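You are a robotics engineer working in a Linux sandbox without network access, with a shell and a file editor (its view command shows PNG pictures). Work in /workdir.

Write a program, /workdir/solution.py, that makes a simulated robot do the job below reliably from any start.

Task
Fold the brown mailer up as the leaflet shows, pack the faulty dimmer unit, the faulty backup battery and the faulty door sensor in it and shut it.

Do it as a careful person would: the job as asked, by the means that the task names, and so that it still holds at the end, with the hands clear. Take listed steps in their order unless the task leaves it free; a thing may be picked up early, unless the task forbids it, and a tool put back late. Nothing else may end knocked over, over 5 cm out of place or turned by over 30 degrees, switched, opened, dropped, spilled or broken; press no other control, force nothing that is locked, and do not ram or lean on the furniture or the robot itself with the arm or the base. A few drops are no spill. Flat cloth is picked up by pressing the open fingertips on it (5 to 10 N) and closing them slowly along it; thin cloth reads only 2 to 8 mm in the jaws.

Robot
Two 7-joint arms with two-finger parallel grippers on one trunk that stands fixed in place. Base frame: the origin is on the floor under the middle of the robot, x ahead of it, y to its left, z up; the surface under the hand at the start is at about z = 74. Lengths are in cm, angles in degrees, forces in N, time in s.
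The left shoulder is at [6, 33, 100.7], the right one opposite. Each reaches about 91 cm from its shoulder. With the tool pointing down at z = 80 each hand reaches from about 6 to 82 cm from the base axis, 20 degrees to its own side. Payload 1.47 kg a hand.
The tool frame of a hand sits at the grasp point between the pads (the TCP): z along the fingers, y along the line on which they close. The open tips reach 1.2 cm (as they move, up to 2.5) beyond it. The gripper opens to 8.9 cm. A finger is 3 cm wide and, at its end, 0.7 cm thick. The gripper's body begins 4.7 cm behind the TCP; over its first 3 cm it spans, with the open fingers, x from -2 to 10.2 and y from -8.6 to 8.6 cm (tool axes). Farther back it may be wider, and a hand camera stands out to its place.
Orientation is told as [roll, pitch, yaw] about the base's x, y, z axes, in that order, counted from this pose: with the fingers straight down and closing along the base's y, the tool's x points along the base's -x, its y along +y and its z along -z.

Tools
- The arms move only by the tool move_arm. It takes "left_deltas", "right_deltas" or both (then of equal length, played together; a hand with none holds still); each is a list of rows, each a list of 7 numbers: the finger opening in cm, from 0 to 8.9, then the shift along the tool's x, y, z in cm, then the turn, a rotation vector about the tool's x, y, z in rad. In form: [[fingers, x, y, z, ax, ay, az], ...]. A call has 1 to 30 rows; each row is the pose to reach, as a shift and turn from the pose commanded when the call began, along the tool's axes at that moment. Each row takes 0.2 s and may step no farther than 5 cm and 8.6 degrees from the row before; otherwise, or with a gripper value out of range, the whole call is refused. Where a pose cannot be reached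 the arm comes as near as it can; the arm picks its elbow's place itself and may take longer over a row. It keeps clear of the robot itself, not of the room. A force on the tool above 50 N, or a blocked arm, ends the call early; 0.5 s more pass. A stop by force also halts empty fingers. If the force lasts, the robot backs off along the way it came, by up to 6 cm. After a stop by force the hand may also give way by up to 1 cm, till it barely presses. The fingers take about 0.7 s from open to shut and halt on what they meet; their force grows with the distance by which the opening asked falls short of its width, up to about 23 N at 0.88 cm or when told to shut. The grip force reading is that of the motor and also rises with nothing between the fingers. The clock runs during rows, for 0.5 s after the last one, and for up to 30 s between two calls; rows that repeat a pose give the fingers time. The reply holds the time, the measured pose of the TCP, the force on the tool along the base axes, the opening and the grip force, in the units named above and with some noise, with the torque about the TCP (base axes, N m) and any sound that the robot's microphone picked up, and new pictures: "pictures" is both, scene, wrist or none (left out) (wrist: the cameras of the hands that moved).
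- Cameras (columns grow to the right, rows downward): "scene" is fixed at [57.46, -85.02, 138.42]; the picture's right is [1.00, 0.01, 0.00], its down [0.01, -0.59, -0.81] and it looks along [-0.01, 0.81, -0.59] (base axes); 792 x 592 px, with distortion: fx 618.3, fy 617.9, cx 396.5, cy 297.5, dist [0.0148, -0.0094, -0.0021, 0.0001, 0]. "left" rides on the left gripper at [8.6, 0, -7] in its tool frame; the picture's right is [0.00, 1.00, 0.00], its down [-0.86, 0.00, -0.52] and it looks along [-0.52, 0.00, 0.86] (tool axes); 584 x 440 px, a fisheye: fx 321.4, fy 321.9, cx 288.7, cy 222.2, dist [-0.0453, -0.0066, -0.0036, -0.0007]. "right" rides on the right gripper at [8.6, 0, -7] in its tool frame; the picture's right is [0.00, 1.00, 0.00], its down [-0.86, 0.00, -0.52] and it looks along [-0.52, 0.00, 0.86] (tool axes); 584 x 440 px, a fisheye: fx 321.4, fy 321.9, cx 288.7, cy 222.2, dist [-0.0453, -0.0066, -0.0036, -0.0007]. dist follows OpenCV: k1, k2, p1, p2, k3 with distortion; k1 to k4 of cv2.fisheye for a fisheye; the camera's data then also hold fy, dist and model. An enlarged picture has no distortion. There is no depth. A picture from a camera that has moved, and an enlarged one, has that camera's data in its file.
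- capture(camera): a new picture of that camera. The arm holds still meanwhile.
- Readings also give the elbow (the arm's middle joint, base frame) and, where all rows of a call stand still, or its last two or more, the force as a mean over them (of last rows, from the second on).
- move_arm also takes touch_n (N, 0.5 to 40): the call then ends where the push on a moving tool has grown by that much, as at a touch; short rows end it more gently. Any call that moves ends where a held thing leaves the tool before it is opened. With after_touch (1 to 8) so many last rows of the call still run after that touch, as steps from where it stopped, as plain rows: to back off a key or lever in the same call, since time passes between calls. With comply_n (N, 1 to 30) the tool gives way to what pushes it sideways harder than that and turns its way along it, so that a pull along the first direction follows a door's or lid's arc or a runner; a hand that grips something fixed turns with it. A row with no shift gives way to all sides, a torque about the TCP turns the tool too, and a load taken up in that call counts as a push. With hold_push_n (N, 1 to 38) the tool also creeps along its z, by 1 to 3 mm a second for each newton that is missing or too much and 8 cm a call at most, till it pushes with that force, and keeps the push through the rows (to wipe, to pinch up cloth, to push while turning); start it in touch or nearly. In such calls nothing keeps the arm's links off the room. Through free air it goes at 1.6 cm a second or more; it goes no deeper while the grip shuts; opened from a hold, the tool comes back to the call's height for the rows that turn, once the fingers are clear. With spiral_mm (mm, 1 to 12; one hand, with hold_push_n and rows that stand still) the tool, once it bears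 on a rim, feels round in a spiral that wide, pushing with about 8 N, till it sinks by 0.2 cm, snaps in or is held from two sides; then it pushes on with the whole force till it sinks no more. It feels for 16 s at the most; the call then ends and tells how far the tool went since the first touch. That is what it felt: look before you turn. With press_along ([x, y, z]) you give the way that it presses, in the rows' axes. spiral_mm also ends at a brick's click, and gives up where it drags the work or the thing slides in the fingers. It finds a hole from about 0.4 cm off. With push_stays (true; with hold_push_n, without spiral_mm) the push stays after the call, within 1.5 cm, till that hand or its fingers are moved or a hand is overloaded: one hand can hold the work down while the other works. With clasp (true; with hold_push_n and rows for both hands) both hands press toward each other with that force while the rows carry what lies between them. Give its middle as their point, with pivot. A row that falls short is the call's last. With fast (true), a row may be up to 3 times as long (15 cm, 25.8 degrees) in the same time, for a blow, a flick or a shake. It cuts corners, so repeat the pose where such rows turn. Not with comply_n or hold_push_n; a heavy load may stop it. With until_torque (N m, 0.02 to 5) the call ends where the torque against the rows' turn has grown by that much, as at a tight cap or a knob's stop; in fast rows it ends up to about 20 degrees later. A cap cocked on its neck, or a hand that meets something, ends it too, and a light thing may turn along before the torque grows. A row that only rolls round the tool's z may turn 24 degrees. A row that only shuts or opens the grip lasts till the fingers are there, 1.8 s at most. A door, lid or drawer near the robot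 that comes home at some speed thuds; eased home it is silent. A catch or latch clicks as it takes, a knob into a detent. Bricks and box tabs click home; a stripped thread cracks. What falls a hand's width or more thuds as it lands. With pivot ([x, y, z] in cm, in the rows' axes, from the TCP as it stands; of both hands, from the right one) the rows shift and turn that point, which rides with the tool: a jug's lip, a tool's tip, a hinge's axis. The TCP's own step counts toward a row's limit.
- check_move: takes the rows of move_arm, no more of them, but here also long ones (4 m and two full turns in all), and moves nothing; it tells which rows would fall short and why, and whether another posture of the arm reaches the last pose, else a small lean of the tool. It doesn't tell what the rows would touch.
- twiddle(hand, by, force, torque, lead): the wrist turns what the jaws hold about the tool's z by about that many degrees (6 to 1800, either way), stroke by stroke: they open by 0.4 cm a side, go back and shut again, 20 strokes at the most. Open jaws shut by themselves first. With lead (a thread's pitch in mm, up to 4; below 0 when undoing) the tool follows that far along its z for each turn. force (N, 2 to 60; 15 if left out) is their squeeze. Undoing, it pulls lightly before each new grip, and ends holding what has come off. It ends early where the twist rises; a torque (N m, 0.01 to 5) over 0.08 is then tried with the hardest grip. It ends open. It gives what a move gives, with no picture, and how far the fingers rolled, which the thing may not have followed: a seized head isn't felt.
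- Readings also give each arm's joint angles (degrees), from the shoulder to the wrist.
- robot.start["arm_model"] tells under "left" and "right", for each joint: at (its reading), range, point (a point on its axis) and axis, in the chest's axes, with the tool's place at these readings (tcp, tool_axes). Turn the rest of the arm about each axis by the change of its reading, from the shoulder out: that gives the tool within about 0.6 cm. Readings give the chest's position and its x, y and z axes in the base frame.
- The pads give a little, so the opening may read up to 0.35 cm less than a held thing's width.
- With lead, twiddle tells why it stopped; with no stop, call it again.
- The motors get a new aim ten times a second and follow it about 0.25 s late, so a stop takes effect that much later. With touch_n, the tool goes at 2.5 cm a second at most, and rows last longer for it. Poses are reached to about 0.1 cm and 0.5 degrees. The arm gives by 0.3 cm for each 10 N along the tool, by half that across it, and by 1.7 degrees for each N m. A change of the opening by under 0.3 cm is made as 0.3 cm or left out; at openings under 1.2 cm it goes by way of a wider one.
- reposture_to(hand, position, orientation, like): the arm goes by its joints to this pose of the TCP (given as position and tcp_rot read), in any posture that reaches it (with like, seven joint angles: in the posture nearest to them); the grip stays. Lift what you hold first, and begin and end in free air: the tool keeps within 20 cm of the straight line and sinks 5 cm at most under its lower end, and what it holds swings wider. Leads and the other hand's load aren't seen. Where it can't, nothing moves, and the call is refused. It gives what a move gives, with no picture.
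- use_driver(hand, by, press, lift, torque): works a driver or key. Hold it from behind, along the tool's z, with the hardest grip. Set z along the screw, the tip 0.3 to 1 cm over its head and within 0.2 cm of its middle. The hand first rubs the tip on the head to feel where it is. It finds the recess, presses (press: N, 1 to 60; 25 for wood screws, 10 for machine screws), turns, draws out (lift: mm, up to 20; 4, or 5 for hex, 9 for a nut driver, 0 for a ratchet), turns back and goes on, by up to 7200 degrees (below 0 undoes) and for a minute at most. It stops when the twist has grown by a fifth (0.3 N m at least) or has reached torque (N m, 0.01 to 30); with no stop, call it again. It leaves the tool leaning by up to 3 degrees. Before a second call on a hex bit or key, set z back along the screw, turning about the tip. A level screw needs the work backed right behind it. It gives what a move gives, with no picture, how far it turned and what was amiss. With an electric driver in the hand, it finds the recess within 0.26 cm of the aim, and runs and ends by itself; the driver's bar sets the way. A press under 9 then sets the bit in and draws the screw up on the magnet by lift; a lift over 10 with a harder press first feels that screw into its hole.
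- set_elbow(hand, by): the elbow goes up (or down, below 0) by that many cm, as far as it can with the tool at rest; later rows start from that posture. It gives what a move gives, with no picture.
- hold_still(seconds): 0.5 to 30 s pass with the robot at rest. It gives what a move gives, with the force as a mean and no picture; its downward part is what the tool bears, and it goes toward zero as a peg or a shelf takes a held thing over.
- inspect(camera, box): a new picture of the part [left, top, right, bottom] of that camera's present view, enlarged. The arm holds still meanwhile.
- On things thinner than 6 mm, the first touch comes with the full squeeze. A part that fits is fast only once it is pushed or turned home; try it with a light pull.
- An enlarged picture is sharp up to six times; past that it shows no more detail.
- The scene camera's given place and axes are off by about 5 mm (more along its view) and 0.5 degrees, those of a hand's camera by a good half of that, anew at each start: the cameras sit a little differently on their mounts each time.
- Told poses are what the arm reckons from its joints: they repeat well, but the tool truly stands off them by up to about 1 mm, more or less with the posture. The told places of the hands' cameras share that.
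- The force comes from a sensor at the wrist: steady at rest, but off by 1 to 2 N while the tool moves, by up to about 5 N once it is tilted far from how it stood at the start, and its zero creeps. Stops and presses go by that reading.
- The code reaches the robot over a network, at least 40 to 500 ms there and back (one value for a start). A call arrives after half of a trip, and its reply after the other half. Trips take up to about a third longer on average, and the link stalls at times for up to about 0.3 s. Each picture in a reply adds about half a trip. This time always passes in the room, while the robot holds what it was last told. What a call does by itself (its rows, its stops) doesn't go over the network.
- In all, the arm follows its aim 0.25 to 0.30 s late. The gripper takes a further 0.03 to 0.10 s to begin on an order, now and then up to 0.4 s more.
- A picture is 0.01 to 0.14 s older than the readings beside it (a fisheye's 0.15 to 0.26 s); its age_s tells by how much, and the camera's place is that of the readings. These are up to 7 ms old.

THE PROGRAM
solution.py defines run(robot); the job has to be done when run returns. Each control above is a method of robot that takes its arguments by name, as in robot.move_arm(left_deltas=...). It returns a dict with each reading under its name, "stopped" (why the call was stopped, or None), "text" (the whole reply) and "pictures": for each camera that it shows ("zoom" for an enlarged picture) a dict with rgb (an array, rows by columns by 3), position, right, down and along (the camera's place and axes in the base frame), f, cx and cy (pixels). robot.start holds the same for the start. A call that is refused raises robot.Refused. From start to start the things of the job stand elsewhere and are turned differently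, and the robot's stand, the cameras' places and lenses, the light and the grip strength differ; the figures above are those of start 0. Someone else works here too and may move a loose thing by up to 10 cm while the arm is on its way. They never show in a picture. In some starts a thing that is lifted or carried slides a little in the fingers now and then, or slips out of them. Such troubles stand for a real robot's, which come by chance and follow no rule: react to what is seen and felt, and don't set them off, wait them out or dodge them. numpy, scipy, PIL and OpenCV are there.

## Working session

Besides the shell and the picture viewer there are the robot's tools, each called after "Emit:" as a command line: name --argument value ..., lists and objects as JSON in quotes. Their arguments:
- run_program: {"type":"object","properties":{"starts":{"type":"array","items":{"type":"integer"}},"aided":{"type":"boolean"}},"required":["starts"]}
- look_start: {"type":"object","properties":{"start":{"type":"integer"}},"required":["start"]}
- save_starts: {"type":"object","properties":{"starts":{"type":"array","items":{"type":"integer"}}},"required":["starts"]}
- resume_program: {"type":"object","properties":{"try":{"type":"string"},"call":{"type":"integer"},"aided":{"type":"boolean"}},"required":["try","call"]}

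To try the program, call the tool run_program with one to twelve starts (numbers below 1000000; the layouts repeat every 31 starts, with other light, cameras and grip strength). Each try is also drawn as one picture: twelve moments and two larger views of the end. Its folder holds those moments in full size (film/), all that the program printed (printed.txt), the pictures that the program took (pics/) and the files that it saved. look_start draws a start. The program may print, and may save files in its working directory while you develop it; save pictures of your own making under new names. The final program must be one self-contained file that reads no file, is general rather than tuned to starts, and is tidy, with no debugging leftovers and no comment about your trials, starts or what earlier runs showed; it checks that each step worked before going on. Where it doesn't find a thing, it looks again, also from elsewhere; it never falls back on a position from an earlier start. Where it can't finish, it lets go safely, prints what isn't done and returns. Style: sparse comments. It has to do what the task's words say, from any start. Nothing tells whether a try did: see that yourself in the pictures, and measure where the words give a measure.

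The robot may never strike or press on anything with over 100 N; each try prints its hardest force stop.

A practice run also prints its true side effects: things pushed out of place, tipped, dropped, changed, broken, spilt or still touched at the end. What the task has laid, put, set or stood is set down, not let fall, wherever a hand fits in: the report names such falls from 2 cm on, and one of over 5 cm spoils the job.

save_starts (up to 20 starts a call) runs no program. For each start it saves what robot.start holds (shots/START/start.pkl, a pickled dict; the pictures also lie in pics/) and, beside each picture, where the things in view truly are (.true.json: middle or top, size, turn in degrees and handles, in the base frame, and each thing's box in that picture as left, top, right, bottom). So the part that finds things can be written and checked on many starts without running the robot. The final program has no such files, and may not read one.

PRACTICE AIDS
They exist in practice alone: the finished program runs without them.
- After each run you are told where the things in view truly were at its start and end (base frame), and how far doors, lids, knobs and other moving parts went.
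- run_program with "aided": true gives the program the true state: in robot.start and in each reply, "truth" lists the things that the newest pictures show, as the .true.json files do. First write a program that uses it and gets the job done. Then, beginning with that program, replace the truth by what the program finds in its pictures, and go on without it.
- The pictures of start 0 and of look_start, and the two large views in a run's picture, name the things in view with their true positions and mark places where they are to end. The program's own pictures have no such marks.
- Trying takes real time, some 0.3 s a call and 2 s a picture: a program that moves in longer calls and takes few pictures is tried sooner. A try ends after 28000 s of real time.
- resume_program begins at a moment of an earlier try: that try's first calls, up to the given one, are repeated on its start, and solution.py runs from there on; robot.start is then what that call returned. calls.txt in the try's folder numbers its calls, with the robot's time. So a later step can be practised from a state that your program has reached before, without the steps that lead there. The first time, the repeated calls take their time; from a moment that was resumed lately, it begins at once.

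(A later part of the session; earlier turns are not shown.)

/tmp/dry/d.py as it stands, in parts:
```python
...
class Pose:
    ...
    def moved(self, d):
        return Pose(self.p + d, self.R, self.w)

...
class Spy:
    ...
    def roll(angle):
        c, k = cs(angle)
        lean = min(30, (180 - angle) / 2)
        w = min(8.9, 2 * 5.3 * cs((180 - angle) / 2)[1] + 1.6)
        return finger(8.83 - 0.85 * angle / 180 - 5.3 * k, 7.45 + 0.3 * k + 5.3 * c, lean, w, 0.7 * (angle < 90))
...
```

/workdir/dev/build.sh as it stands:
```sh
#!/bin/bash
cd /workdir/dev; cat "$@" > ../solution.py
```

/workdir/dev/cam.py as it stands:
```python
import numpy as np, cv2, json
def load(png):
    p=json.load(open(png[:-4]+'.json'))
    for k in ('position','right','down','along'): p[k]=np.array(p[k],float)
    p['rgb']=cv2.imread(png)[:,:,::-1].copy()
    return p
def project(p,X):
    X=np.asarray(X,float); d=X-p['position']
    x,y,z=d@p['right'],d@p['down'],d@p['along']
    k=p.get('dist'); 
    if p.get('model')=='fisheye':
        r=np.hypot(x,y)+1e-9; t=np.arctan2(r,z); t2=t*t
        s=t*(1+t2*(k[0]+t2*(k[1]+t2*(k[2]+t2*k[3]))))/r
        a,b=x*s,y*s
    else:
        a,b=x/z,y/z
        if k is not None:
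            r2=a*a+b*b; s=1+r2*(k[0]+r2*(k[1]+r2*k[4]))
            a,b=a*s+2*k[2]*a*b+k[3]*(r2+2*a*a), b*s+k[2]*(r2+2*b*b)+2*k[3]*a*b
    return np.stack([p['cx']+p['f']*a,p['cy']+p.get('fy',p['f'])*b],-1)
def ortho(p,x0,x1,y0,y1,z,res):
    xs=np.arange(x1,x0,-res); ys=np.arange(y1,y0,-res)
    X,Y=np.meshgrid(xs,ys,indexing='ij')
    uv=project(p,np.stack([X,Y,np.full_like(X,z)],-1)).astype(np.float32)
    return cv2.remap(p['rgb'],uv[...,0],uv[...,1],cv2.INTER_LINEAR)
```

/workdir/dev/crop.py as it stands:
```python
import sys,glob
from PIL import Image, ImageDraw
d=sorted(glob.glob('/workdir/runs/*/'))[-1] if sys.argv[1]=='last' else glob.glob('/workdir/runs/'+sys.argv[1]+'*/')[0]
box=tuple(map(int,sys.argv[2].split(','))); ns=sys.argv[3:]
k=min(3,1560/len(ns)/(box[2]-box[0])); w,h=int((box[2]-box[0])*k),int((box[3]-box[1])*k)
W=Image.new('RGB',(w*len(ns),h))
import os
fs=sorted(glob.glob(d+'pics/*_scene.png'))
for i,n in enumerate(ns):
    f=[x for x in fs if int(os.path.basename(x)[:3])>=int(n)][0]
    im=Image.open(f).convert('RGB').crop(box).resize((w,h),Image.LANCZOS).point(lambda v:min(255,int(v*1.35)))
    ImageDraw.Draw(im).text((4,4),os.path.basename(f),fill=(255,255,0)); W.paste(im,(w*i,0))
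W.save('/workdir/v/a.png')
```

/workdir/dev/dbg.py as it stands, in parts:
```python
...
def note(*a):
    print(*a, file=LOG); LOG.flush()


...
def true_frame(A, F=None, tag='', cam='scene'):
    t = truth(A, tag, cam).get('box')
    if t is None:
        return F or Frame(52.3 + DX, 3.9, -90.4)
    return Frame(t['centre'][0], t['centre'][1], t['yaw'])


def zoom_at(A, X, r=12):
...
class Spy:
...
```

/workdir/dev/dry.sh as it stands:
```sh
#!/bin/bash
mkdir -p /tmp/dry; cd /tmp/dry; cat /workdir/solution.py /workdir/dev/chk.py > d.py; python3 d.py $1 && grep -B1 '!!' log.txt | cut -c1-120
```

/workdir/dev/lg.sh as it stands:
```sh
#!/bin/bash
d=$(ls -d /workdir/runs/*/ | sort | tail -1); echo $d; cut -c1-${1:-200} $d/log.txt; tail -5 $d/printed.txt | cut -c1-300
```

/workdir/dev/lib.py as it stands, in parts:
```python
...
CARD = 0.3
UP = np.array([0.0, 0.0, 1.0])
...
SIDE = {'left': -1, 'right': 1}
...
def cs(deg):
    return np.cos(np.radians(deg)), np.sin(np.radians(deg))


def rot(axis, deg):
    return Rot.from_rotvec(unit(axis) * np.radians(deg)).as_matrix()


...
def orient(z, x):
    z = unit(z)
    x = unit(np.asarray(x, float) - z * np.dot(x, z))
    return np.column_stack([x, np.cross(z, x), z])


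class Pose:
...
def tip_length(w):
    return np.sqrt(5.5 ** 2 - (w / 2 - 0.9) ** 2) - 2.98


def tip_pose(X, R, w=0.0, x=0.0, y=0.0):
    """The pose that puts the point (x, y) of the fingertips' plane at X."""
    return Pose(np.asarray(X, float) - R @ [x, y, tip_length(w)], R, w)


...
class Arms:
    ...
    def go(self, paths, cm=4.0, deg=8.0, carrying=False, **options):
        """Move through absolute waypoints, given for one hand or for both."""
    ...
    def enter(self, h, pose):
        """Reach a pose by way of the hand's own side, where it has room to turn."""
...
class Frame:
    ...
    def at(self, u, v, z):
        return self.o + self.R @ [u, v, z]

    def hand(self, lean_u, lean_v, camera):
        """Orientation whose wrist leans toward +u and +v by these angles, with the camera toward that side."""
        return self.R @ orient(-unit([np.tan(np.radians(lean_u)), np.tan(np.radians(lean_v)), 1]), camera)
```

```bash
cd /workdir; dev/lg.sh 140
```

```text
/workdir/runs/027_start261/
   T  box [52.3, 3.9, 74.1] -90 (Bw?) 
   T seesaw box [51.3, 3.9, 77.4] -90 tilt 26 Bw=-1 Fw=-4
   T under box [51.7, 3.9, 76.5] -91 tilt 15 Fw=-1 LFe=2 RlidW=1
[19] held t=31.1 | L e0.9 0d F2,2,14 w8.29
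   T held box [52.0, 3.9, 74.1] -90 Bw=30 Fw=1 RlidW=11 lid=4
   T back box [51.8, 3.9, 74.1] -91 Bw=42 RlidW=2 lid=1
     # 23 move_arm stopped in row 3 (left hand): the held thing left the tool; the commanded pose is now the measured one
   T off box [51.7, 4.1, 74.2] -91 
[33] flap held t=54.0 | L e1.4 1d F-6,-1,27 w8.84
   T flap held box [51.4, 4.4, 74.2] -91 Bw=40
[35] fold t=60.1 | L e1.4 1d F-6,-2,27 w8.84 | R e1.5 1d F2,-0,19 w0.00
   T fold box [51.4, 4.4, 74.1] -91 Bw=144 LBe=-14 Liw=1 Lwt=-1 RBe=-14
[40] fold t=72.5 | R e1.5 1d F2,1,19 w0.00
   T fold box [51.4, 4.4, 74.1] -91 Bw=162 LBe=-76 RBe=-76
     # 43 move_arm stopped in row 2 (left hand): the held thing left the tool; the commanded pose is now the measured one
   T rest box [51.4, 4.4, 74.2] -92 (Bw?) LBe=-41 RBe=-41
   T in box [51.5, 4.9, 74.2] -90 (Bw?) 
[53] base held t=94.6 | R e1.0 0d F-6,-3,18 w0.00
   T held box [51.6, 4.9, 74.1] -90 Bw=94
[58] swept t=105.4 | L w3.97 | R e1.1 1d F1,1,15 w0.00
   T swept box [52.1, 5.0, 74.1] -92 Fw=84
[60] pinched t=107.6 | L e0.2 1d w0.41 | R e1.2 1d F1,0,16 w0.00
   T pinched box [51.8, 5.0, 74.1] -92 Bw=93 Fw=87
[62] free t=109.3 | L w0.32
   T free box [51.7, 5.3, 74.2] -90 Bw=92 Fw=89 RlidW=0
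[68] ear t=125.5 | R e0.9 2d F-5,-10,15 w0.00
   T ear box [52.4, 8.8, 74.2] -87 tilt 1 Bw=85 RBe=83 RFe=-2
   T ear rest box [51.7, 7.4, 74.2] -90 RBe=45 RFe=1
[73] ear t=137.6 | R w0.00
   T ear box [51.7, 7.4, 74.2] -90 
   T ear rest box [51.7, 7.4, 74.2] -90 
[80] both on wall t=150.9 | L w0.32 | R w0.32
[86] ear t=171.4 | L e0.3 0d w0.00
   T ear box [51.8, 7.3, 74.2] -91 tilt 1 Bw=73 LBe=150 LlidW=62 RFe=0
   T ear rest box [51.7, 7.3, 74.2] -91 (Bw?) LBe=42 LFe=-2 Lwt=0
[91] ear t=183.6 | L e0.3 0d w0.00
   T ear box [51.7, 7.4, 74.2] -90 LBe=68 LFe=-57
   T ear rest box [51.7, 7.4, 74.2] -90 (Bw?) LlidW=61
   T before box [51.7, 7.4, 74.2] -90 lid=-0
[101] nudge t=202.5 | L w0.00
   T nudge box [51.7, 7.4, 74.2] -90 Bw=85 LlidW=62
   T after box [51.7, 7.4, 74.2] -90 
   T ears box [51.7, 7.4, 74.2] -90 Bw=85 Fw=89 LBe=68 LlidW=62 RBe=44
   T up box [51.7, 7.3, 74.2] -90 (Bw?) Rwt=1
   T 160 box [51.7, 7.3, 74.2] -90 Bw=55 LlidW=112
[121] inward t=233.3 | L F-1,0,3 w0.00 | R w0.32
   T inward box [51.8, 7.3, 74.2] -91 Bw=50 LlidW=123
   T right off box [53.4, 6.7, 74.8] -90 tilt 6 Bw=70 Fw=53 LFe=-55 Liw=-0 LlidW=68
   T up box [53.4, 6.7, 74.8] -90 tilt 6 
   T 160 box [53.3, 6.6, 74.7] -89 tilt 6 
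[142] inward t=267.7 | L w0.00 | R w0.00
   T inward box [53.3, 6.6, 74.7] -89 tilt 6 
   T right off box [53.3, 6.6, 74.7] -89 tilt 6 
   T end box [53.3, 6.6, 74.7] -89 tilt 6 (Bw?) Fw=53 LBe=68 LFe=-54 LlidW=68 RBe=44 lid=24
```

```bash
cd /workdir; ls runs/027_start261/pics | grep png | tr '\n' ' '; sed -n 60,72p runs/027_start261/calls.txt; ls runs/027_start261/film; python3 dev/crop.py last 130,180,480,480 79 86 88
```

```text
000_left.png 000_right.png 000_scene.png 001_scene.png 013_scene.png 016_scene.png 024_scene.png 026_scene.png 029_scene.png 040_scene.png 043_scene.png 049_scene.png 053_left.png 058_scene.png 065_scene.png 071_scene.png 073_scene.png 075_scene.png 083_scene.png 085_scene.png 089_scene.png 091_scene.png 105_scene.png 107_scene.png 111_scene.png 113_scene.png 119_scene.png 122_left.png 124_left.png 125_scene.png 133_right.png 137_right.png 144_scene.png 146_zoom.png 148_scene.png 156_left.png 160_left.png 167_scene.png 169_zoom.png 171_scene.png 173_zoom.png 174_scene.png 60 107.6 s move_arm
61 107.7 s capture
62 109.3 s move_arm
63 109.4 s capture
64 112.0 s move_arm
65 113.7 s reposture_to
66 115.7 s move_arm
67 122.0 s move_arm
68 125.5 s hold_still
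69 125.6 s capture
70 127.5 s move_arm
71 127.5 s capture
72 134.0 s move_arm
00_0s.png
01_24s.png
02_40s.png
03_73s.png
04_95s.png
05_122s.png
06_138s.png
07_173s.png
08_204s.png
09_252s.png
10_268s.png
11_274s.png
```

View /workdir/v/a.png

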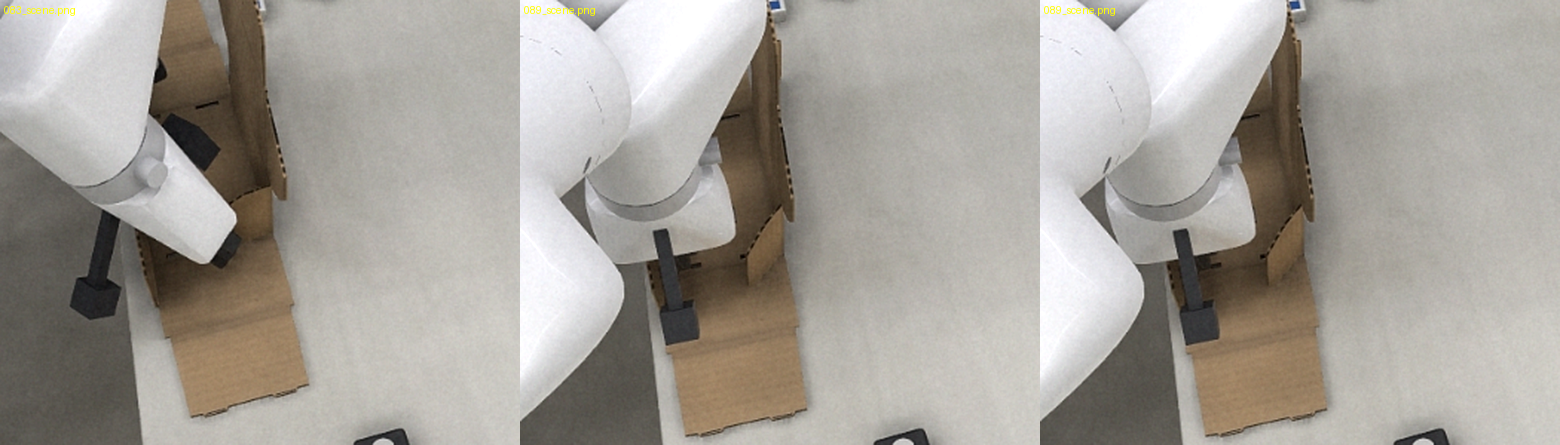

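```bash
cd /workdir; python3 - <<'E'
import json,glob,sys
sys.path.insert(0,'dev')
t=json.load(open('shots/261/pics/000_scene.true.json'))
t=t if isinstance(t,list) else t.get('things',t)
for x in t[:30]:
    if any(k in x['name'] for k in ('left back ear','left lid wing','tuck','unit','mailer inside')) or x['name']=='brown mailer': print(x)
E
cat > dev/r5.py <<'E'


def run(robot):
    A = Arms(Spy(robot))
    F = true_frame(A)
    note(A.robot.capture(camera='scene')['truth'][0])
    R = F.hand(0, 0, [0, -1, 0])
    for h, pts in (('left', [(-8, 13), (-8, -2), (-17, -6)]), ('right', [(8, 13), (0, 16), (8, -8)])):
        A.enter(h, Pose(F.at(-30 if h == 'left' else 30, -2, 22), R, 8.9))
        for u, v in pts:
            A.go({h: [Pose(F.at(u, v, 14), rot(F.U, -5) @ R, 8.9)] * 3})
            A.robot.inspect(camera=h, box=[142, 60, 442, 290])
            A.robot.capture(camera=h)
        A.go({h: Pose(F.at(-30 if h == 'left' else 30, -2, 22), R, 8.9)})
    zoom_at(A, F.at(6, 20, 0), 9)
    zoom_at(A, F.at(14, 4, 0), 9)
    zoom_at(A, F.at(8, -7, 0), 9)
E
dev/build.sh lib.py dbg.py r5.py; dev/dry.sh 2>&1 | tail -5
```

```text
{'name': 'brown mailer', 'centre': [52.3, 3.9, 74.1], 'size': [17.6, 10.8, 0.3], 'yaw': -90.0, 'tilt': 0, 'foot_top_z': [74.0, 74.3], 'box': [218, 271, 317, 391]}
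{'name': 'faulty dimmer unit', 'centre': [59.7, 32.6, 74.9], 'size': [10.0, 4.0, 1.8], 'yaw': -98.0, 'tilt': 0, 'foot_top_z': [74.0, 75.8], 'box': [274, 147, 301, 199]}
{'name': 'brown mailer inside', 'top': [52.7, 3.9, 74.3], 'size': [13.2, 8.1], 'yaw': -90.0}
{'name': 'brown mailer left back ear', 'centre': [61.3, 14.7, 74.1], 'handles': [[60.9, 16.5, 74.1]], 'moves': 'turns', 'axis': [1.0, -0.01, 0.0], 'pivot': [61.5, 12.3, 74.1], 'now': 0.0, 'shut_open': [90.0, 0.0], 'box': [293, 240, 345, 272]}
{'name': 'brown mailer left lid wing', 'centre': [70.3, 14.2, 74.1], 'handles': [[71.2, 17.1, 74.1]], 'moves': 'turns', 'axis': [1.0, -0.01, 0.0], 'pivot': [70.1, 11.5, 74.1], 'now': 0.0, 'shut_open': [90.0, 0.0], 'box': [349, 226, 413, 267]}
    ~~~^^^^^^^^^^^^^^^^^^^^^^^^^^^^^^^^^^^^^^^^^^^^^^^^^^^^^^^^^^^^^^^^^^^^^^^^^^^^^^^^^^^^^^^^^^^^^^^^^^^^^^^^^^^
  File "/tmp/dry/d.py", line 269, in run
    note(A.robot.capture(camera='scene')['truth'][0])
         ~~~~~~~~~~~~~~~~~~~~~~~~~~~~~~~^^^^^^^^^
KeyError: 'truth'
```

Emit:
run_program --starts '[261]' --aided true

```text
start 261: the program ran to its end; ended at 33 s after 31 calls; force stops 0; side effects: none; picture: runs/028_start261/film.png
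truly, at the start (base frame, cm): brown mailer middle [52.3, 3.9, 74.1], turned -90.0 degrees; faulty dimmer unit middle [59.7, 32.6, 74.9], turned -98.0 degrees; brown mailer inside top [52.7, 3.9, 74.3], turned -90.0 degrees; faulty backup battery middle [68.5, 33.3, 74.8], turned 136.0 degrees; faulty door sensor middle [63.1, -23.9, 74.8], turned -87.0 degrees; brown mailer left inner wall middle [52.4, 24.3, 74.1], turned to 0.0 degrees (shut 90.0, open 0.0); brown mailer left wall top middle [52.4, 20.4, 74.1], turned to 0.0 degrees (shut 90.0, open 0.0); brown mailer right front ear middle [43.3, -6.9, 74.1], turned to -0.0 degrees (shut 90.0, open 0.0); brown mailer right inner wall middle [52.2, -16.5, 74.1], turned to 0.0 degrees (shut 90.0, open 0.0); brown mailer right wall top middle [52.2, -12.6, 74.1], turned to 0.0 degrees (shut 90.0, open 0.0); brown mailer left outer wall middle [52.4, 16.4, 74.1], turned to -0.0 degrees (shut 90.0, open 0.0); brown mailer left back ear middle [61.3, 14.7, 74.1], turned to 0.0 degrees (shut 90.0, open 0.0); brown mailer right outer wall middle [52.2, -8.6, 74.1], turned to -0.0 degrees (shut 90.0, open 0.0); brown mailer left lid wing middle [70.3, 14.2, 74.1], turned to 0.0 degrees (shut 90.0, open 0.0); brown mailer left front ear middle [43.5, 14.8, 74.1], turned to -0.0 degrees (shut 90.0, open 0.0); brown mailer front wall middle [43.3, 3.9, 74.1], turned to -0.0 degrees (shut 90.0, open 0.0)
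truly, at the end (base frame, cm): brown mailer middle [52.3, 3.9, 74.1], turned -90.0 degrees; faulty dimmer unit middle [59.7, 32.6, 74.9], turned -98.0 degrees; brown mailer inside top [52.7, 3.9, 74.3], turned -90.0 degrees; faulty backup battery middle [68.5, 33.3, 74.8], turned 136.0 degrees; faulty door sensor middle [63.1, -23.9, 74.8], turned -87.0 degrees; brown mailer left inner wall middle [52.4, 24.3, 74.1], turned to 0.0 degrees (shut 90.0, open 0.0); brown mailer left wall top middle [52.4, 20.4, 74.1], turned to 0.0 degrees (shut 90.0, open 0.0); brown mailer right inner wall middle [52.2, -16.5, 74.1], turned to 0.0 degrees (shut 90.0, open 0.0); brown mailer left outer wall middle [52.4, 16.4, 74.1], turned to -0.0 degrees (shut 90.0, open 0.0); brown mailer right wall top middle [52.2, -12.6, 74.1], turned to 0.0 degrees (shut 90.0, open 0.0); brown mailer left front ear middle [43.5, 14.8, 74.1], turned to -0.0 degrees (shut 90.0, open 0.0); brown mailer right outer wall middle [52.2, -8.6, 74.1], turned to -0.0 degrees (shut 90.0, open 0.0); brown mailer left back ear middle [61.3, 14.7, 74.1], turned to 0.0 degrees (shut 90.0, open 0.0); brown mailer right front ear middle [43.3, -6.9, 74.1], turned to -0.0 degrees (shut 90.0, open 0.0); brown mailer right back ear middle [61.2, -7.1, 74.1], turned to 0.0 degrees (shut 90.0, open 0.0); brown mailer left lid wing middle [70.3, 14.2, 74.1], turned to 0.0 degrees (shut 90.0, open 0.0)
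truly, parts that move: brown mailer left inner wall turns from 90 (shut) to 0 (open) degrees: 0 at the start, 0 to 0 on the way, 0 at the end; brown mailer left wall top turns from 90 (shut) to 0 (open) degrees: 0 at the start, 0 to 0 on the way, 0 at the end; brown mailer right front ear turns from 90 (shut) to 0 (open) degrees: -0 at the start, -0 to -0 on the way, -0 at the end; brown mailer right inner wall turns from 90 (shut) to 0 (open) degrees: 0 at the start, 0 to 0 on the way, 0 at the end; brown mailer right wall top turns from 90 (shut) to 0 (open) degrees: 0 at the start, 0 to 0 on the way, 0 at the end; brown mailer left outer wall turns from 90 (shut) to 0 (open) degrees: -0 at the start, -0 to -0 on the way, -0 at the end; brown mailer left back ear turns from 90 (shut) to 0 (open) degrees: 0 at the start, 0 to 0 on the way, 0 at the end; brown mailer right outer wall turns from 90 (shut) to 0 (open) degrees: -0 at the start, -0 to -0 on the way, -0 at the end
```

```bash
cd /workdir; ls runs/028_start261/pics | grep png | tr '\n' ' '; cat > dev/orth.py <<'E'
import sys,glob,numpy as np,cv2
sys.path.insert(0,'/workdir/dev')
from cam import *
def fortho(p,F,u0,u1,v0,v1,res,z=74.3,grid=True):
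    x,y,yaw=F; c,s=np.cos(np.radians(yaw)),np.sin(np.radians(yaw))
    U,V=np.meshgrid(np.arange(u0,u1,res),np.arange(v1,v0,-res))
    X=np.stack([x+c*U-s*V,y+s*U+c*V,np.full_like(U,z)],-1)
    uv=project(p,X).astype(np.float32)
    im=cv2.remap(p['rgb'],uv[...,0],uv[...,1],cv2.INTER_CUBIC)
    im=np.clip(im*1.3,0,255).astype(np.uint8)
    if grid:
        for u in range(int(np.ceil(u0)),int(u1)+1):
            for v in range(int(np.ceil(v0)),int(v1)+1):
                q=(int(round((u-u0)/res)),int(round((v1-v)/res)))
                cv2.circle(im,q,2 if u%5==0 and v%5==0 else 1,(0,0,255) if u%5 or v%5 else (255,0,0),-1)
                if u%5==0 and v%5==0: cv2.putText(im,f'{u},{v}',(q[0]+3,q[1]-3),0,0.4,(255,0,0),1)
    return im
E
python3 - <<'E'
import sys,glob; sys.path.insert(0,'/workdir/dev')
from orth import *
fs=sorted(glob.glob('/workdir/runs/028*/pics/*zoom.png'))
F=(52.3,3.9,-90.4)
a=fortho(load(fs[3]),F,0,16,10,31,0.025)
b=fortho(load(fs[1]),F,-26,-5,-4,17,0.025)
cv2.imwrite('/workdir/v/a.png',np.hstack([a,b])[:,:,::-1])
E
```

```text
000_left.png 000_right.png 000_scene.png 001_scene.png 002_scene.png 008_zoom.png 009_left.png 012_zoom.png 013_left.png 015_zoom.png 016_left.png 024_zoom.png 025_right.png 027_zoom.png 028_right.png 031_zoom.png 032_right.png 034_zoom.png 035_zoom.png 036_zoom.png 
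```

View /workdir/v/a.png

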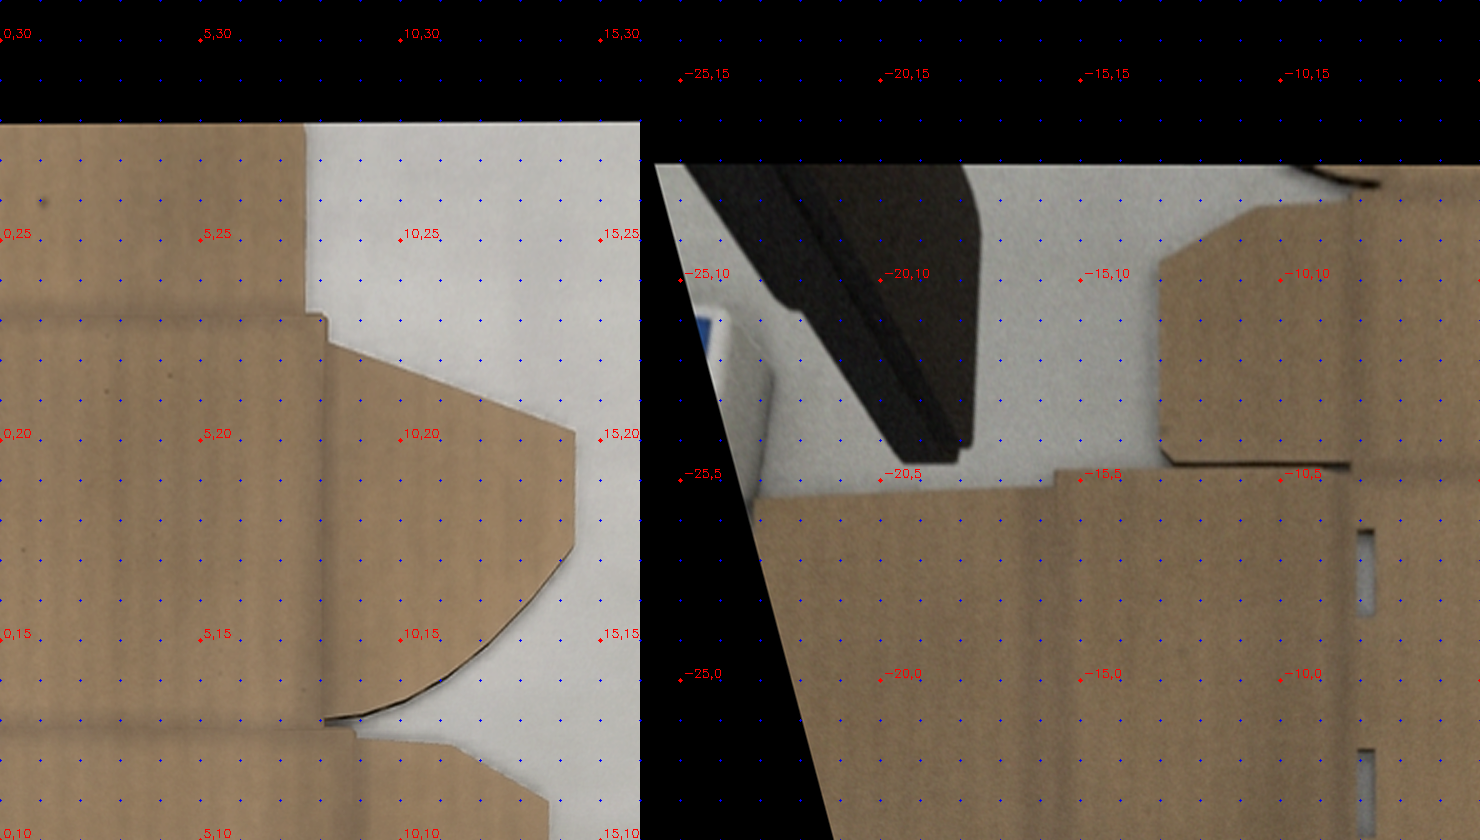

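```bash
cd /workdir; cat runs/028_start261/pics/012_zoom.json; echo; cat runs/028_start261/pics/013_left.json; echo; cat runs/028_start261/pics/024_zoom.json; python3 - <<'E'
import sys,glob; sys.path.insert(0,'/workdir/dev')
from orth import *
d='/workdir/runs/028_start261/pics/'
F=(52.3,3.9,-90.4)
a=fortho(load(d+'013_left.png'),F,-26,5,-14,31,0.055)
b=fortho(load(d+'032_right.png'),F,-5,26,-14,31,0.055)
cv2.imwrite('/workdir/v/a.png',np.hstack([a,b])[:,:,::-1])
E
```

```text
{"position": [42.14, 11.95, 95.77], "right": [0.0041, 1.0, 0.0044], "down": [0.8971, -0.0056, 0.4419], "along": [0.442, 0.0021, -0.8971], "f": 505.9, "cx": 283.9, "cy": 390.6, "age_s": 0.214}
{"position": [42.15, 11.95, 95.77], "right": [0.0041, 1.0, 0.0043], "down": [0.8971, -0.0056, 0.4417], "along": [0.4418, 0.002, -0.8971], "f": 321.4, "cx": 288.7, "cy": 222.2, "fy": 321.9, "dist": [-0.0453, -0.0066, -0.0036, -0.0007], "model": "fisheye", "age_s": 0.191}
{"position": [57.31, -4.17, 95.62], "right": [0.0008, 1.0, 0.0022], "down": [0.8977, -0.0018, 0.4406], "along": [0.4406, 0.0016, -0.8977], "f": 505.9, "cx": 283.9, "cy": 390.6, "age_s": 0.183}
```

View /workdir/v/a.png

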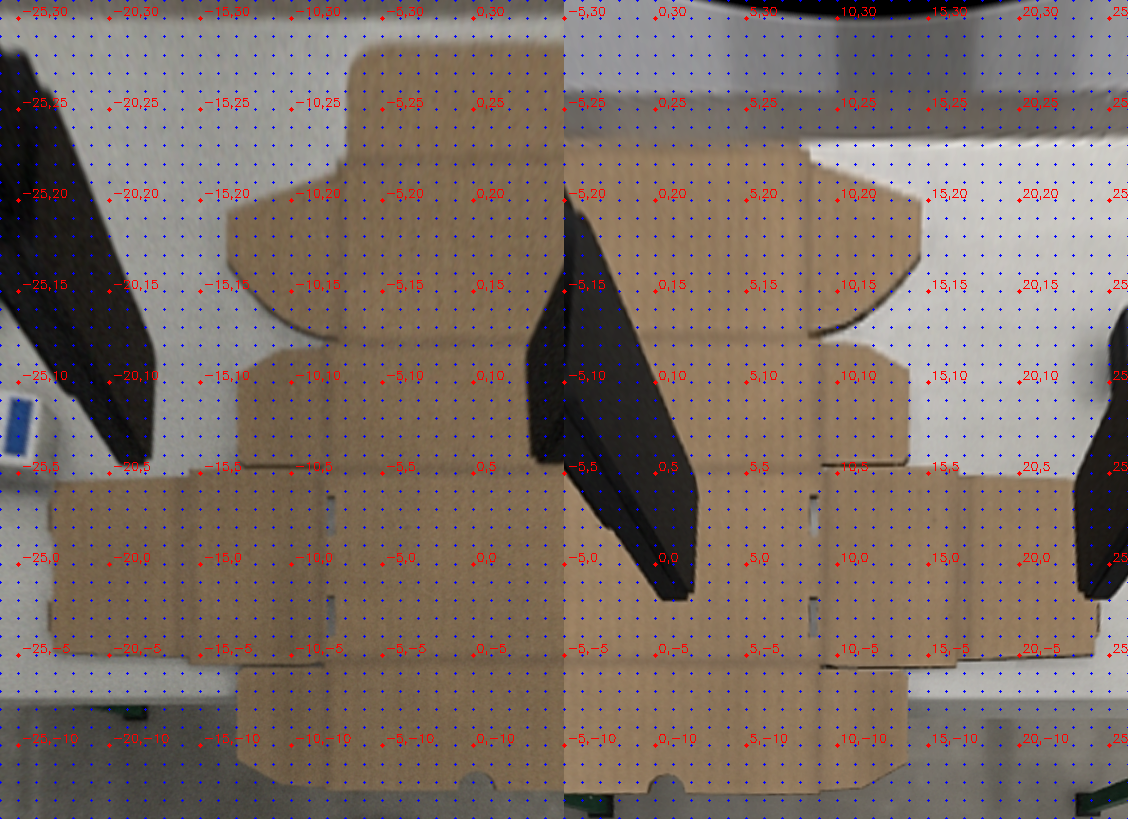

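```bash
cd /workdir
cat > dev/model.py <<'E'


def mirrored(half):
    return half + [(-u, v) for u, v in half[::-1]]


def sided(s, points):
    return [(u * s, v) for u, v in points[::s]]


# name: (parent, a point on the hinge, the hinge's axis, outline on the flat blank)
PANELS = {
    'base': (None, (0, 0), (1, 0), mirrored([(8.83, -5.41), (8.83, 5.41)])),
    'front': ('base', (0, -5.41), (-1, 0), mirrored([(1.0, -12.6), (8.5, -12.6), (8.5, -5.41)])),
    'back': ('base', (0, 5.41), (1, 0), mirrored([(8.5, 5.41), (8.5, 12.71)])),
    'lid': ('back', (0, 12.71), (1, 0), mirrored([(7.71, 12.71), (7.71, 23.18)])),
    'tuck': ('lid', (0, 23.18), (1, 0), mirrored([(7.3, 23.18), (7.3, 27.8), (7.05, 28.8), (6.3, 29.55), (5.3, 29.8)])),
}
for hand, s in SIDE.items():
    for name, parent, hinge, outline in (
            ('front ear', 'front', 8.5, [(8.5, -12.45), (11.0, -12.35), (13.4, -11.0), (13.4, -5.95), (13.05, -5.6), (8.5, -5.6)]),
            ('back ear', 'back', 8.5, [(8.5, 5.6), (13.05, 5.6), (13.4, 5.95), (13.4, 11.0), (11.0, 12.35), (8.5, 12.45)]),
            ('wing', 'lid', 7.71, [(7.71, 13.0), (8.7, 13.1), (9.8, 13.45), (10.8, 14.05), (11.9, 14.9), (13.0, 16.0), (14.05, 17.35),
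                                   (14.05, 20.2), (7.71, 22.45)]),
            ('outer', 'base', 8.83, [(8.83, -5.5), (16.12, -5.5), (16.12, 5.5), (8.83, 5.5)]),
            ('top', hand + ' outer', 16.12, [(16.12, -5.1), (16.81, -5.1), (16.81, 5.1), (16.12, 5.1)]),
            ('inner', hand + ' top', 16.81, [(16.81, -5.1), (24.05, -4.85), (24.05, 4.85), (16.81, 5.1)])):
        PANELS[f'{hand} {name}'] = (parent, (hinge * s, 0), (0, -s), sided(s, outline))


def placed(angles):
    """For each panel the turn and shift that take it from the flat blank to where these creases hold it."""
    out = {None: (np.eye(3), np.zeros(3))}
    for name, (parent, hinge, axis, _) in PANELS.items():
        (R, t), Q = out[parent], rot([*axis, 0], angles.get(name, 0))
        h = np.array([*hinge, CARD / 2])
        out[name] = R @ Q, R @ (h - Q @ h) + t
    return out
E
cat > dev/geo.py <<'E'
import numpy as np
from scipy.spatial import ConvexHull


def _hull(P, s=0.35):
    P = np.array(P, float); H = ConvexHull(P); out = []
    for tri in H.simplices:
        a, b, c = P[tri]
        n = int(max(np.linalg.norm(a - b), np.linalg.norm(a - c), np.linalg.norm(b - c)) / s) + 1
        i, j = np.mgrid[:n + 1, :n + 1].reshape(2, -1); m = i + j <= n
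        out.append(a + np.outer(i[m] / n, b - a) + np.outer(j[m] / n, c - a))
    X = np.vstack(out)
    _, k = np.unique(np.round(X / (s * 0.6)), axis=0, return_index=True)
    return np.vstack([X[k], P])


_HC = {}


def hand_cloud(w):
    w = round(w * 5) / 5
    if w not in _HC:
        t, h = tip_length(w), w / 2
        parts = {}
        for s, nm in ((-1, 'A'), (1, 'B')):
            f = _hull([(x, s * (h + y), t - d) for x in (-1.5, 1.5) for y in (0, 0.68) for d in (0, 4.1)] +
                      [(x, s * (h + y), t - d) for x in (-0.8, 0.8) for y, d in ((1.3, 0.9), (3.3, 6.0), (2.7, 6.8), (0.5, 4.8))])
            parts['tip' + nm] = f[f[:, 2] > t - 2.0]
            parts['fin' + nm] = f[f[:, 2] <= t - 2.0]
            e = 5.1 + 3.7 * (w / 8.9) ** 0.8
            parts['link' + nm] = _hull([(x, s * y, z) for x in (-1.2, 1.2) for y, z in ((h + 3.3, t - 6), (h + 0.6, t - 4.6), (e, -5.6 - 1.4 * w / 8.9), (e - 0.3, -7.5), (2, -7.6), (3.5, -9))], 0.5)
        parts['body'] = _hull([(x * a, y * b, z) for a in (-1, 1) for b in (-1, 1) for x, y, z in ((2.0, 4.6, -4.7), (2.0, 5.3, -5.6), (2.6, 5.3, -8), (3.75, 4.5, -12), (3.75, 3.75, -15.3))], 0.5)
        parts['black'] = _hull([(x, y, z) for x in (-5.7, -3) for y in (-2, 2) for z in (-8.3, -11.9)], 0.5)
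        parts['cam'] = np.vstack([_hull([(x, y, z) for y in (-1.7, 1.7) for x, z in ((7.3, -7.7), (10.0, -6.1), (11.4, -8.4), (8.7, -10))], 0.5),
                                  _hull([(x, y, z) for y in (-0.7, 0.7) for x, z in ((9, -9), (9.5, -10), (3, -13), (3.5, -14.2))], 0.6)])
        a = np.linspace(0, 2 * np.pi, 30)
        parts['wrist'] = np.array([[4.6 * np.cos(k), 4.6 * np.sin(k), z] for k in a for z in np.arange(-28, -15, 1.0)])
        _HC[w] = parts
    return _HC[w]


def _poly_dist(P, poly):
    poly = np.array(poly, float); a = poly; b = np.roll(poly, -1, 0); e = b - a
    d = P[:, None, :] - a[None]
    t = np.clip((d * e).sum(-1) / (e * e).sum(-1), 0, 1)
    dist = np.linalg.norm(d - t[..., None] * e, axis=-1).min(1)
    cr = e[None, :, 0] * d[..., 1] - e[None, :, 1] * d[..., 0]
    inside = (cr >= 0).all(1) | (cr <= 0).all(1)
    return np.where(inside, 0, dist)


def gaps(F, pose, angles, limit=0.8, skip=()):
    pl, out = placed(angles), []
    for part, P in hand_cloud(pose.w).items():
        X = (P @ pose.R.T + pose.p - F.o) @ F.R
        if X[:, 2].min() < limit - 0.3:
            out.append((round(float(X[:, 2].min()), 1), part, 'table'))
        for name in PANELS:
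            R, t = pl[name]
            L = (X - t) @ R
            near = np.abs(L[:, 2] - 0.15) < limit + 0.2
            if near.any():
                L = L[near]
                d = np.hypot(_poly_dist(L[:, :2], PANELS[name][3]), L[:, 2] - 0.15) - 0.15
                if d.min() < limit:
                    out.append((round(float(d.min()), 1), part, name))
    return [g for g in sorted(out) if (g[1][:3], g[2]) not in skip]


def report(tag, F, pose, angles, **kw):
    print(tag, '; '.join(f'{p}/{n} {d}' for d, p, n in gaps(F, pose, angles, **kw)))


def picture(F, poses, angles, views=((0, 0), (90, 0), (0, 90), (35, 30)), k=13, size=390, centre=(0, 0, 9)):
    ims = []
    for az, el in views:
        look = rot(UP, az) @ np.array([0, cs(el)[0], -cs(el)[1]]); right = rot(UP, az) @ np.array([1., 0, 0]); up = np.cross(right, look)
        im = np.full((size, size, 3), 255, np.uint8)
        pr = lambda X: np.stack([size / 2 + k * (X - centre) @ right, size / 2 - k * (X - centre) @ up], -1).round().astype(np.int32)
        for pose, col in zip(poses, ((200, 120, 120), (120, 180, 120), (120, 120, 220))):
            for part, P in hand_cloud(pose.w).items():
                q = pr((P @ pose.R.T + pose.p - F.o) @ F.R)
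                q = q[(q >= 0).all(1) & (q < size).all(1)]
                im[q[:, 1], q[:, 0]] = (0, 0, 0) if part[:3] in ('tip', 'fin') else col
        pl = placed(angles)
        for name in PANELS:
            R, t = pl[name]
            X = np.c_[np.array(PANELS[name][3]), np.full(len(PANELS[name][3]), 0.15)] @ R.T + t
            cv2.polylines(im, [pr(X)], True, (0, 90, 200), 1)
        ims.append(im)
    return np.hstack(ims)
E
cat > dev/g.sh <<'E'
#!/bin/bash
# run a geometry script (stdin) with the dev files loaded
mkdir -p /tmp/geo; cd /tmp/geo; (cd /workdir/dev; cat lib.py model.py dbg.py ${FILES:-f1.py} geo.py; cat) > g.py; python3 g.py
E
chmod +x dev/g.sh; dev/g.sh <<'E'
F=Frame(52.3,3.9,-90); s=1
corners = np.array([[x, y, 0] for x in (-1.5, 1.5) for y in (-0.68, 0.68)] + [[x, y, -0.9] for x in (-0.8, 0.8) for y in (-1.3, 1.3)])
def push(end, angle):
    c, k = cs(angle)
    d, n = F.U * s * c - F.V * end * k, -F.U * s * k - F.V * end * c
    R, height = F.hand(15 * s, 0, [s, 0, 0]), 3.2
    if end > 0:
        heading = lambda deg: F.U * s * cs(deg)[0] - F.V * cs(deg)[1]
        lean, height = np.interp(angle, (40, 90), (45, 22)), np.interp(angle, (60, 160), (2.5, 1.3))
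        R = orient(-heading(np.clip(angle, 0, 80)) * cs(lean)[1] - UP * cs(lean)[0], heading(np.clip(angle, 0, 52)))
    depth = corners @ R.T @ n
    along = np.average(corners @ R.T @ d, weights=np.exp(4 * depth))
    return tip_pose(F.at(8.5 * s, 5.41 * end, height) + d * (np.interp(angle, (40, 90), (3.9, 3.3)) - along) - n * (0.15 + depth.max()), R)
for a in range(0,161,20):
    report(a,F,push(1,a),{'front':90,'back':90,'right back ear':a})
for a in range(0,161,20):
    report(a,F,push(-1,a),{'front':90,'back':90,'right back ear':88,'right front ear':a})
cv2.imwrite('/workdir/v/a.png',np.vstack([picture(F,[push(1,a)],{'front':90,'back':90,'right back ear':a},centre=(6,0,9)) for a in (80,160)]))
E
```

```text
0 finB/right back ear -0.1; tipB/right back ear -0.1
20 finB/right back ear -0.1; tipB/right back ear -0.1
40 finB/right back ear -0.1; tipB/right back ear -0.1
60 finB/right back ear -0.1; tipB/right back ear -0.1; body/right front ear 0.1
80 body/right front ear -0.1; finB/right back ear -0.1; tipB/right back ear -0.1; body/front 0.1; linkB/front 0.4; linkB/right front ear 0.6; finA/right back ear 0.8; tipA/right back ear 0.8
100 finB/right back ear -0.1; tipB/right back ear -0.1; body/front -0.0; tipA/right back ear 0.4; body/right front ear 0.5; finA/right back ear 0.7; linkB/front 0.7
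120 body/front -0.1; tipB/right back ear -0.0; tipA/right back ear 0.3; finB/right back ear 0.4; linkB/front 0.5; finA/right back ear 0.8
140 body/front -0.1; tipA/right back ear 0.0; tipB/right back ear -0.0; linkB/front 0.6; tipB/base 0.6; finA/right back ear 0.7; finB/right back ear 0.7; tipA/base 0.8
160 tipA/right back ear 0.0; body/front 0.2; tipB/right back ear 0.2; tipB/base 0.4; tipA/base 0.5; finA/right back ear 0.7
0 finA/right front ear -0.1; tipA/right front ear -0.1
20 finA/right front ear -0.1; tipA/right front ear -0.1
40 finA/right front ear -0.1; tipA/right front ear -0.1; tipB/right front ear 0.5
60 tipA/right front ear -0.0; finA/right front ear 0.2; tipB/right front ear 0.3
80 tipA/right front ear 0.0; tipB/right front ear 0.1; finA/right front ear 0.5; finB/right front ear 0.7
100 tipB/right front ear 0.0; tipA/right front ear 0.1; finA/right back ear 0.5; finB/right front ear 0.5; tipA/right back ear 0.6; finA/right front ear 0.7
120 tipB/right front ear 0.0; finA/right back ear 0.2; finB/right front ear 0.2; tipA/right front ear 0.3; tipA/right back ear 0.5
140 finB/right front ear -0.1; tipB/right front ear -0.1; finB/front 0.4; finA/right back ear 0.5; tipA/right front ear 0.5
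160 finB/front -0.1; finB/right front ear -0.1; tipB/right front ear -0.1; linkB/front 0.7; tipB/front 0.7
```

View /workdir/v/a.png

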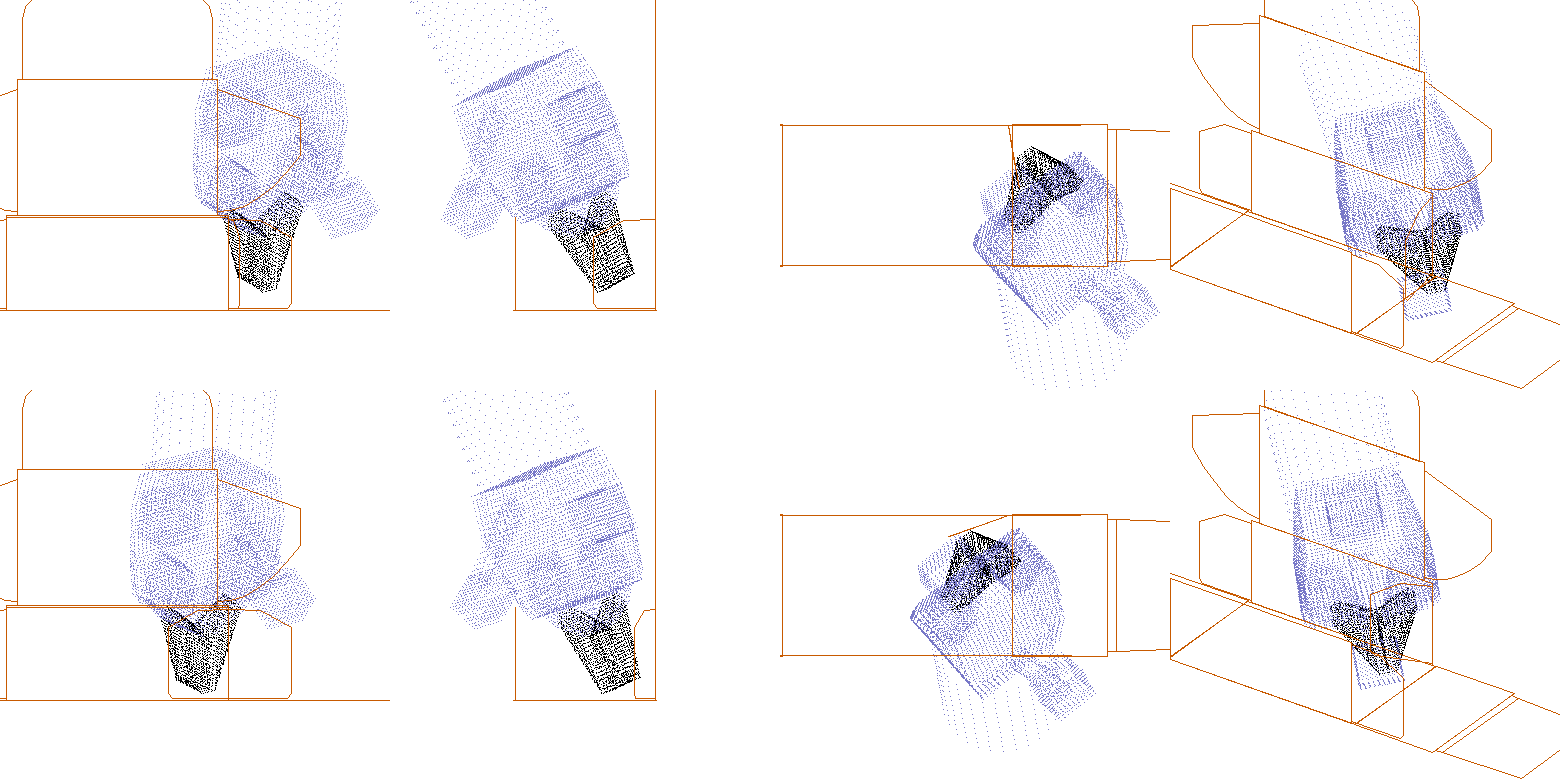

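```bash
cd /workdir; cat >> dev/geo.py <<'E'


def touch_to(F, pose, angles, panel, n, parts=('tip', 'fin')):
    """slide along n until the fingers touch the panel"""
    R, t = placed(angles)[panel]
    P = np.vstack([v for k, v in hand_cloud(pose.w).items() if k[:3] in parts])
    L = ((P @ pose.R.T + pose.p - F.o) @ F.R - t) @ R
    m = _poly_dist(L[:, :2], PANELS[panel][3]) < 0.05
    nl = (n @ F.R) @ R
    d = (-(L[m, 2] - 0.15) * np.sign(nl[2]) - 0.15) / abs(nl[2])
    k = d.argmin()
    return pose.moved(n * d[k]), L[m][k]
E
dev/g.sh <<'E'
F=Frame(52.3,3.9,-90); s=1
def push(angle, lean, head, spin, h, r):
    c,k=cs(angle); d,n=F.U*c-F.V*k,-F.U*k-F.V*c
    H=lambda deg:F.U*cs(deg)[0]-F.V*cs(deg)[1]
    R=orient(-H(head)*cs(lean)[1]-UP*cs(lean)[0],H(spin))
    st={'front':90,'back':90,'right back ear':angle}
    p,c=touch_to(F,tip_pose(F.at(8.5,5.41,h)+d*r-n*3,R),st,'right back ear',n)
    return p,st,c
for a,lean,head,spin,h,r in [(-45,45,0,0,2.6,3.2),(-20,45,0,0,2.6,3.5),(0,45,0,0,2.6,3.5),(20,45,15,20,2.6,3.5),(40,40,30,45,2.6,3.5),(60,32,45,65,2.6,3.3),(80,25,60,80,2.6,3.1),(100,22,70,80,2.6,3.1),(120,22,80,80,2.4,3.3),(140,22,85,80,2.2,3.5),(160,22,85,80,2.2,3.6)]:
    p,st,c=push(a,lean,head,spin,h,r)
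    tip=(p.p+p.R[:,2]*tip_length(0)-F.o)@F.R
    report(f'{a} tip {tip.round(1)} contact r={c[0]-8.5:.1f} z={c[1]-5.41:.1f} |',F,p,st,limit=1.5,skip=[('tip','right back ear'),('fin','right back ear')])
print()
def pushf(angle, lu, lv, spin, h, r):
    c,k=cs(angle); d,n=F.U*c+F.V*k,-F.U*k+F.V*c
    R=F.hand(lu,lv,[cs(spin)[0],-cs(spin)[1],0])
    st={'front':90,'back':90,'right back ear':88,'right front ear':angle}
    p,c=touch_to(F,tip_pose(F.at(8.5,-5.41,h)+d*r-n*3,R),st,'right front ear',n)
    return p,st,c
for a,lu,lv,spin,h,r in [(0,15,0,0,3.2,3.9),(40,15,0,0,3.2,3.9),(80,15,0,0,3.2,3.3),(100,15,0,0,3.5,3.2),(120,10,0,0,4,3.2),(140,10,0,0,4.5,3.4),(160,10,0,0,5,3.6),(160,10,8,0,4,3.6),(160,10,8,0,5,3.6)]:
    p,st,c=pushf(a,lu,lv,spin,h,r)
    tip=(p.p+p.R[:,2]*tip_length(0)-F.o)@F.R
    report(f'{a} tip {tip.round(1)} contact r={c[0]-8.5:.1f} z={-c[1]-5.41:.1f} |',F,p,st,limit=1.5,skip=[('tip','right front ear'),('fin','right front ear')])
E
```

```text
-45 tip [ 6.8 11.7  2.6] contact r=4.2 z=5.9 | linkB/right back ear -0.1; body/right wing 0.8; linkB/right wing 1.0; body/right back ear 1.1
-20 tip [10.7  9.7  2.6] contact r=4.8 z=5.6 | linkB/right back ear 1.4
0 tip [12.   7.6  2.6] contact r=4.9 z=5.5 | black/right wing 1.4
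20 tip [12.5  6.   2.6] contact r=4.9 z=5.3 | tipA/right outer 1.3; tipB/right outer 1.3; cam/right inner 1.5
40 tip [12.3  4.5  2.6] contact r=4.7 z=5.6 | tipA/right outer 1.2; tipB/right outer 1.4; black/right wing 1.5
60 tip [11.8  3.5  2.6] contact r=4.9 z=5.3 | black/right wing 1.0; tipA/right outer 1.4
80 tip [10.9  2.7  2.6] contact r=4.7 z=5.7 | black/right wing 1.0
100 tip [9.8 2.  2.6] contact r=4.2 z=5.9 | black/right wing 1.4
120 tip [8.3 1.7 2.4] contact r=4.7 z=5.6 | 
140 tip [6.9 1.9 2.2] contact r=3.4 z=2.6 | tipA/base 1.3; tipB/base 1.3
160 tip [5.7 2.6 2.2] contact r=4.0 z=2.6 | black/lid 1.1; tipA/back 1.1; black/right wing 1.3; tipA/base 1.3; tipB/back 1.3; tipB/base 1.3

0 tip [12.4 -7.6  3.2] contact r=3.8 z=6.1 | 
40 tip [12.7 -4.3  3.2] contact r=4.5 z=5.5 | 
80 tip [10.7 -2.5  3.2] contact r=3.7 z=3.4 | 
100 tip [ 9.6 -2.   3.5] contact r=2.8 z=3.7 | finA/right back ear 0.8; tipA/right back ear 0.8; finB/front 1.4
120 tip [ 8.4 -1.8  4. ] contact r=3.3 z=4.1 | finA/right back ear 0.5; tipA/right back ear 0.5; finB/front 1.2
140 tip [ 7.1 -1.8  4.5] contact r=3.1 z=6.4 | finA/right back ear 0.7; tipA/right back ear 0.7; finB/front 1.3
160 tip [ 5.7 -2.6  5. ] contact r=3.4 z=6.4 | finB/front 0.7; tipB/front 1.0
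160 tip [ 5.7 -2.6  4. ] contact r=3.5 z=6.4 | finB/front 0.9; wrist/tuck 0.9; body/lid 1.1; body/right wing 1.2; tipB/front 1.2; body/tuck 1.3
160 tip [ 5.6 -2.8  5. ] contact r=3.6 z=6.3 | finB/front 0.9; tipB/front 1.1; wrist/tuck 1.2; body/lid 1.3; body/right wing 1.4; body/tuck 1.5
```

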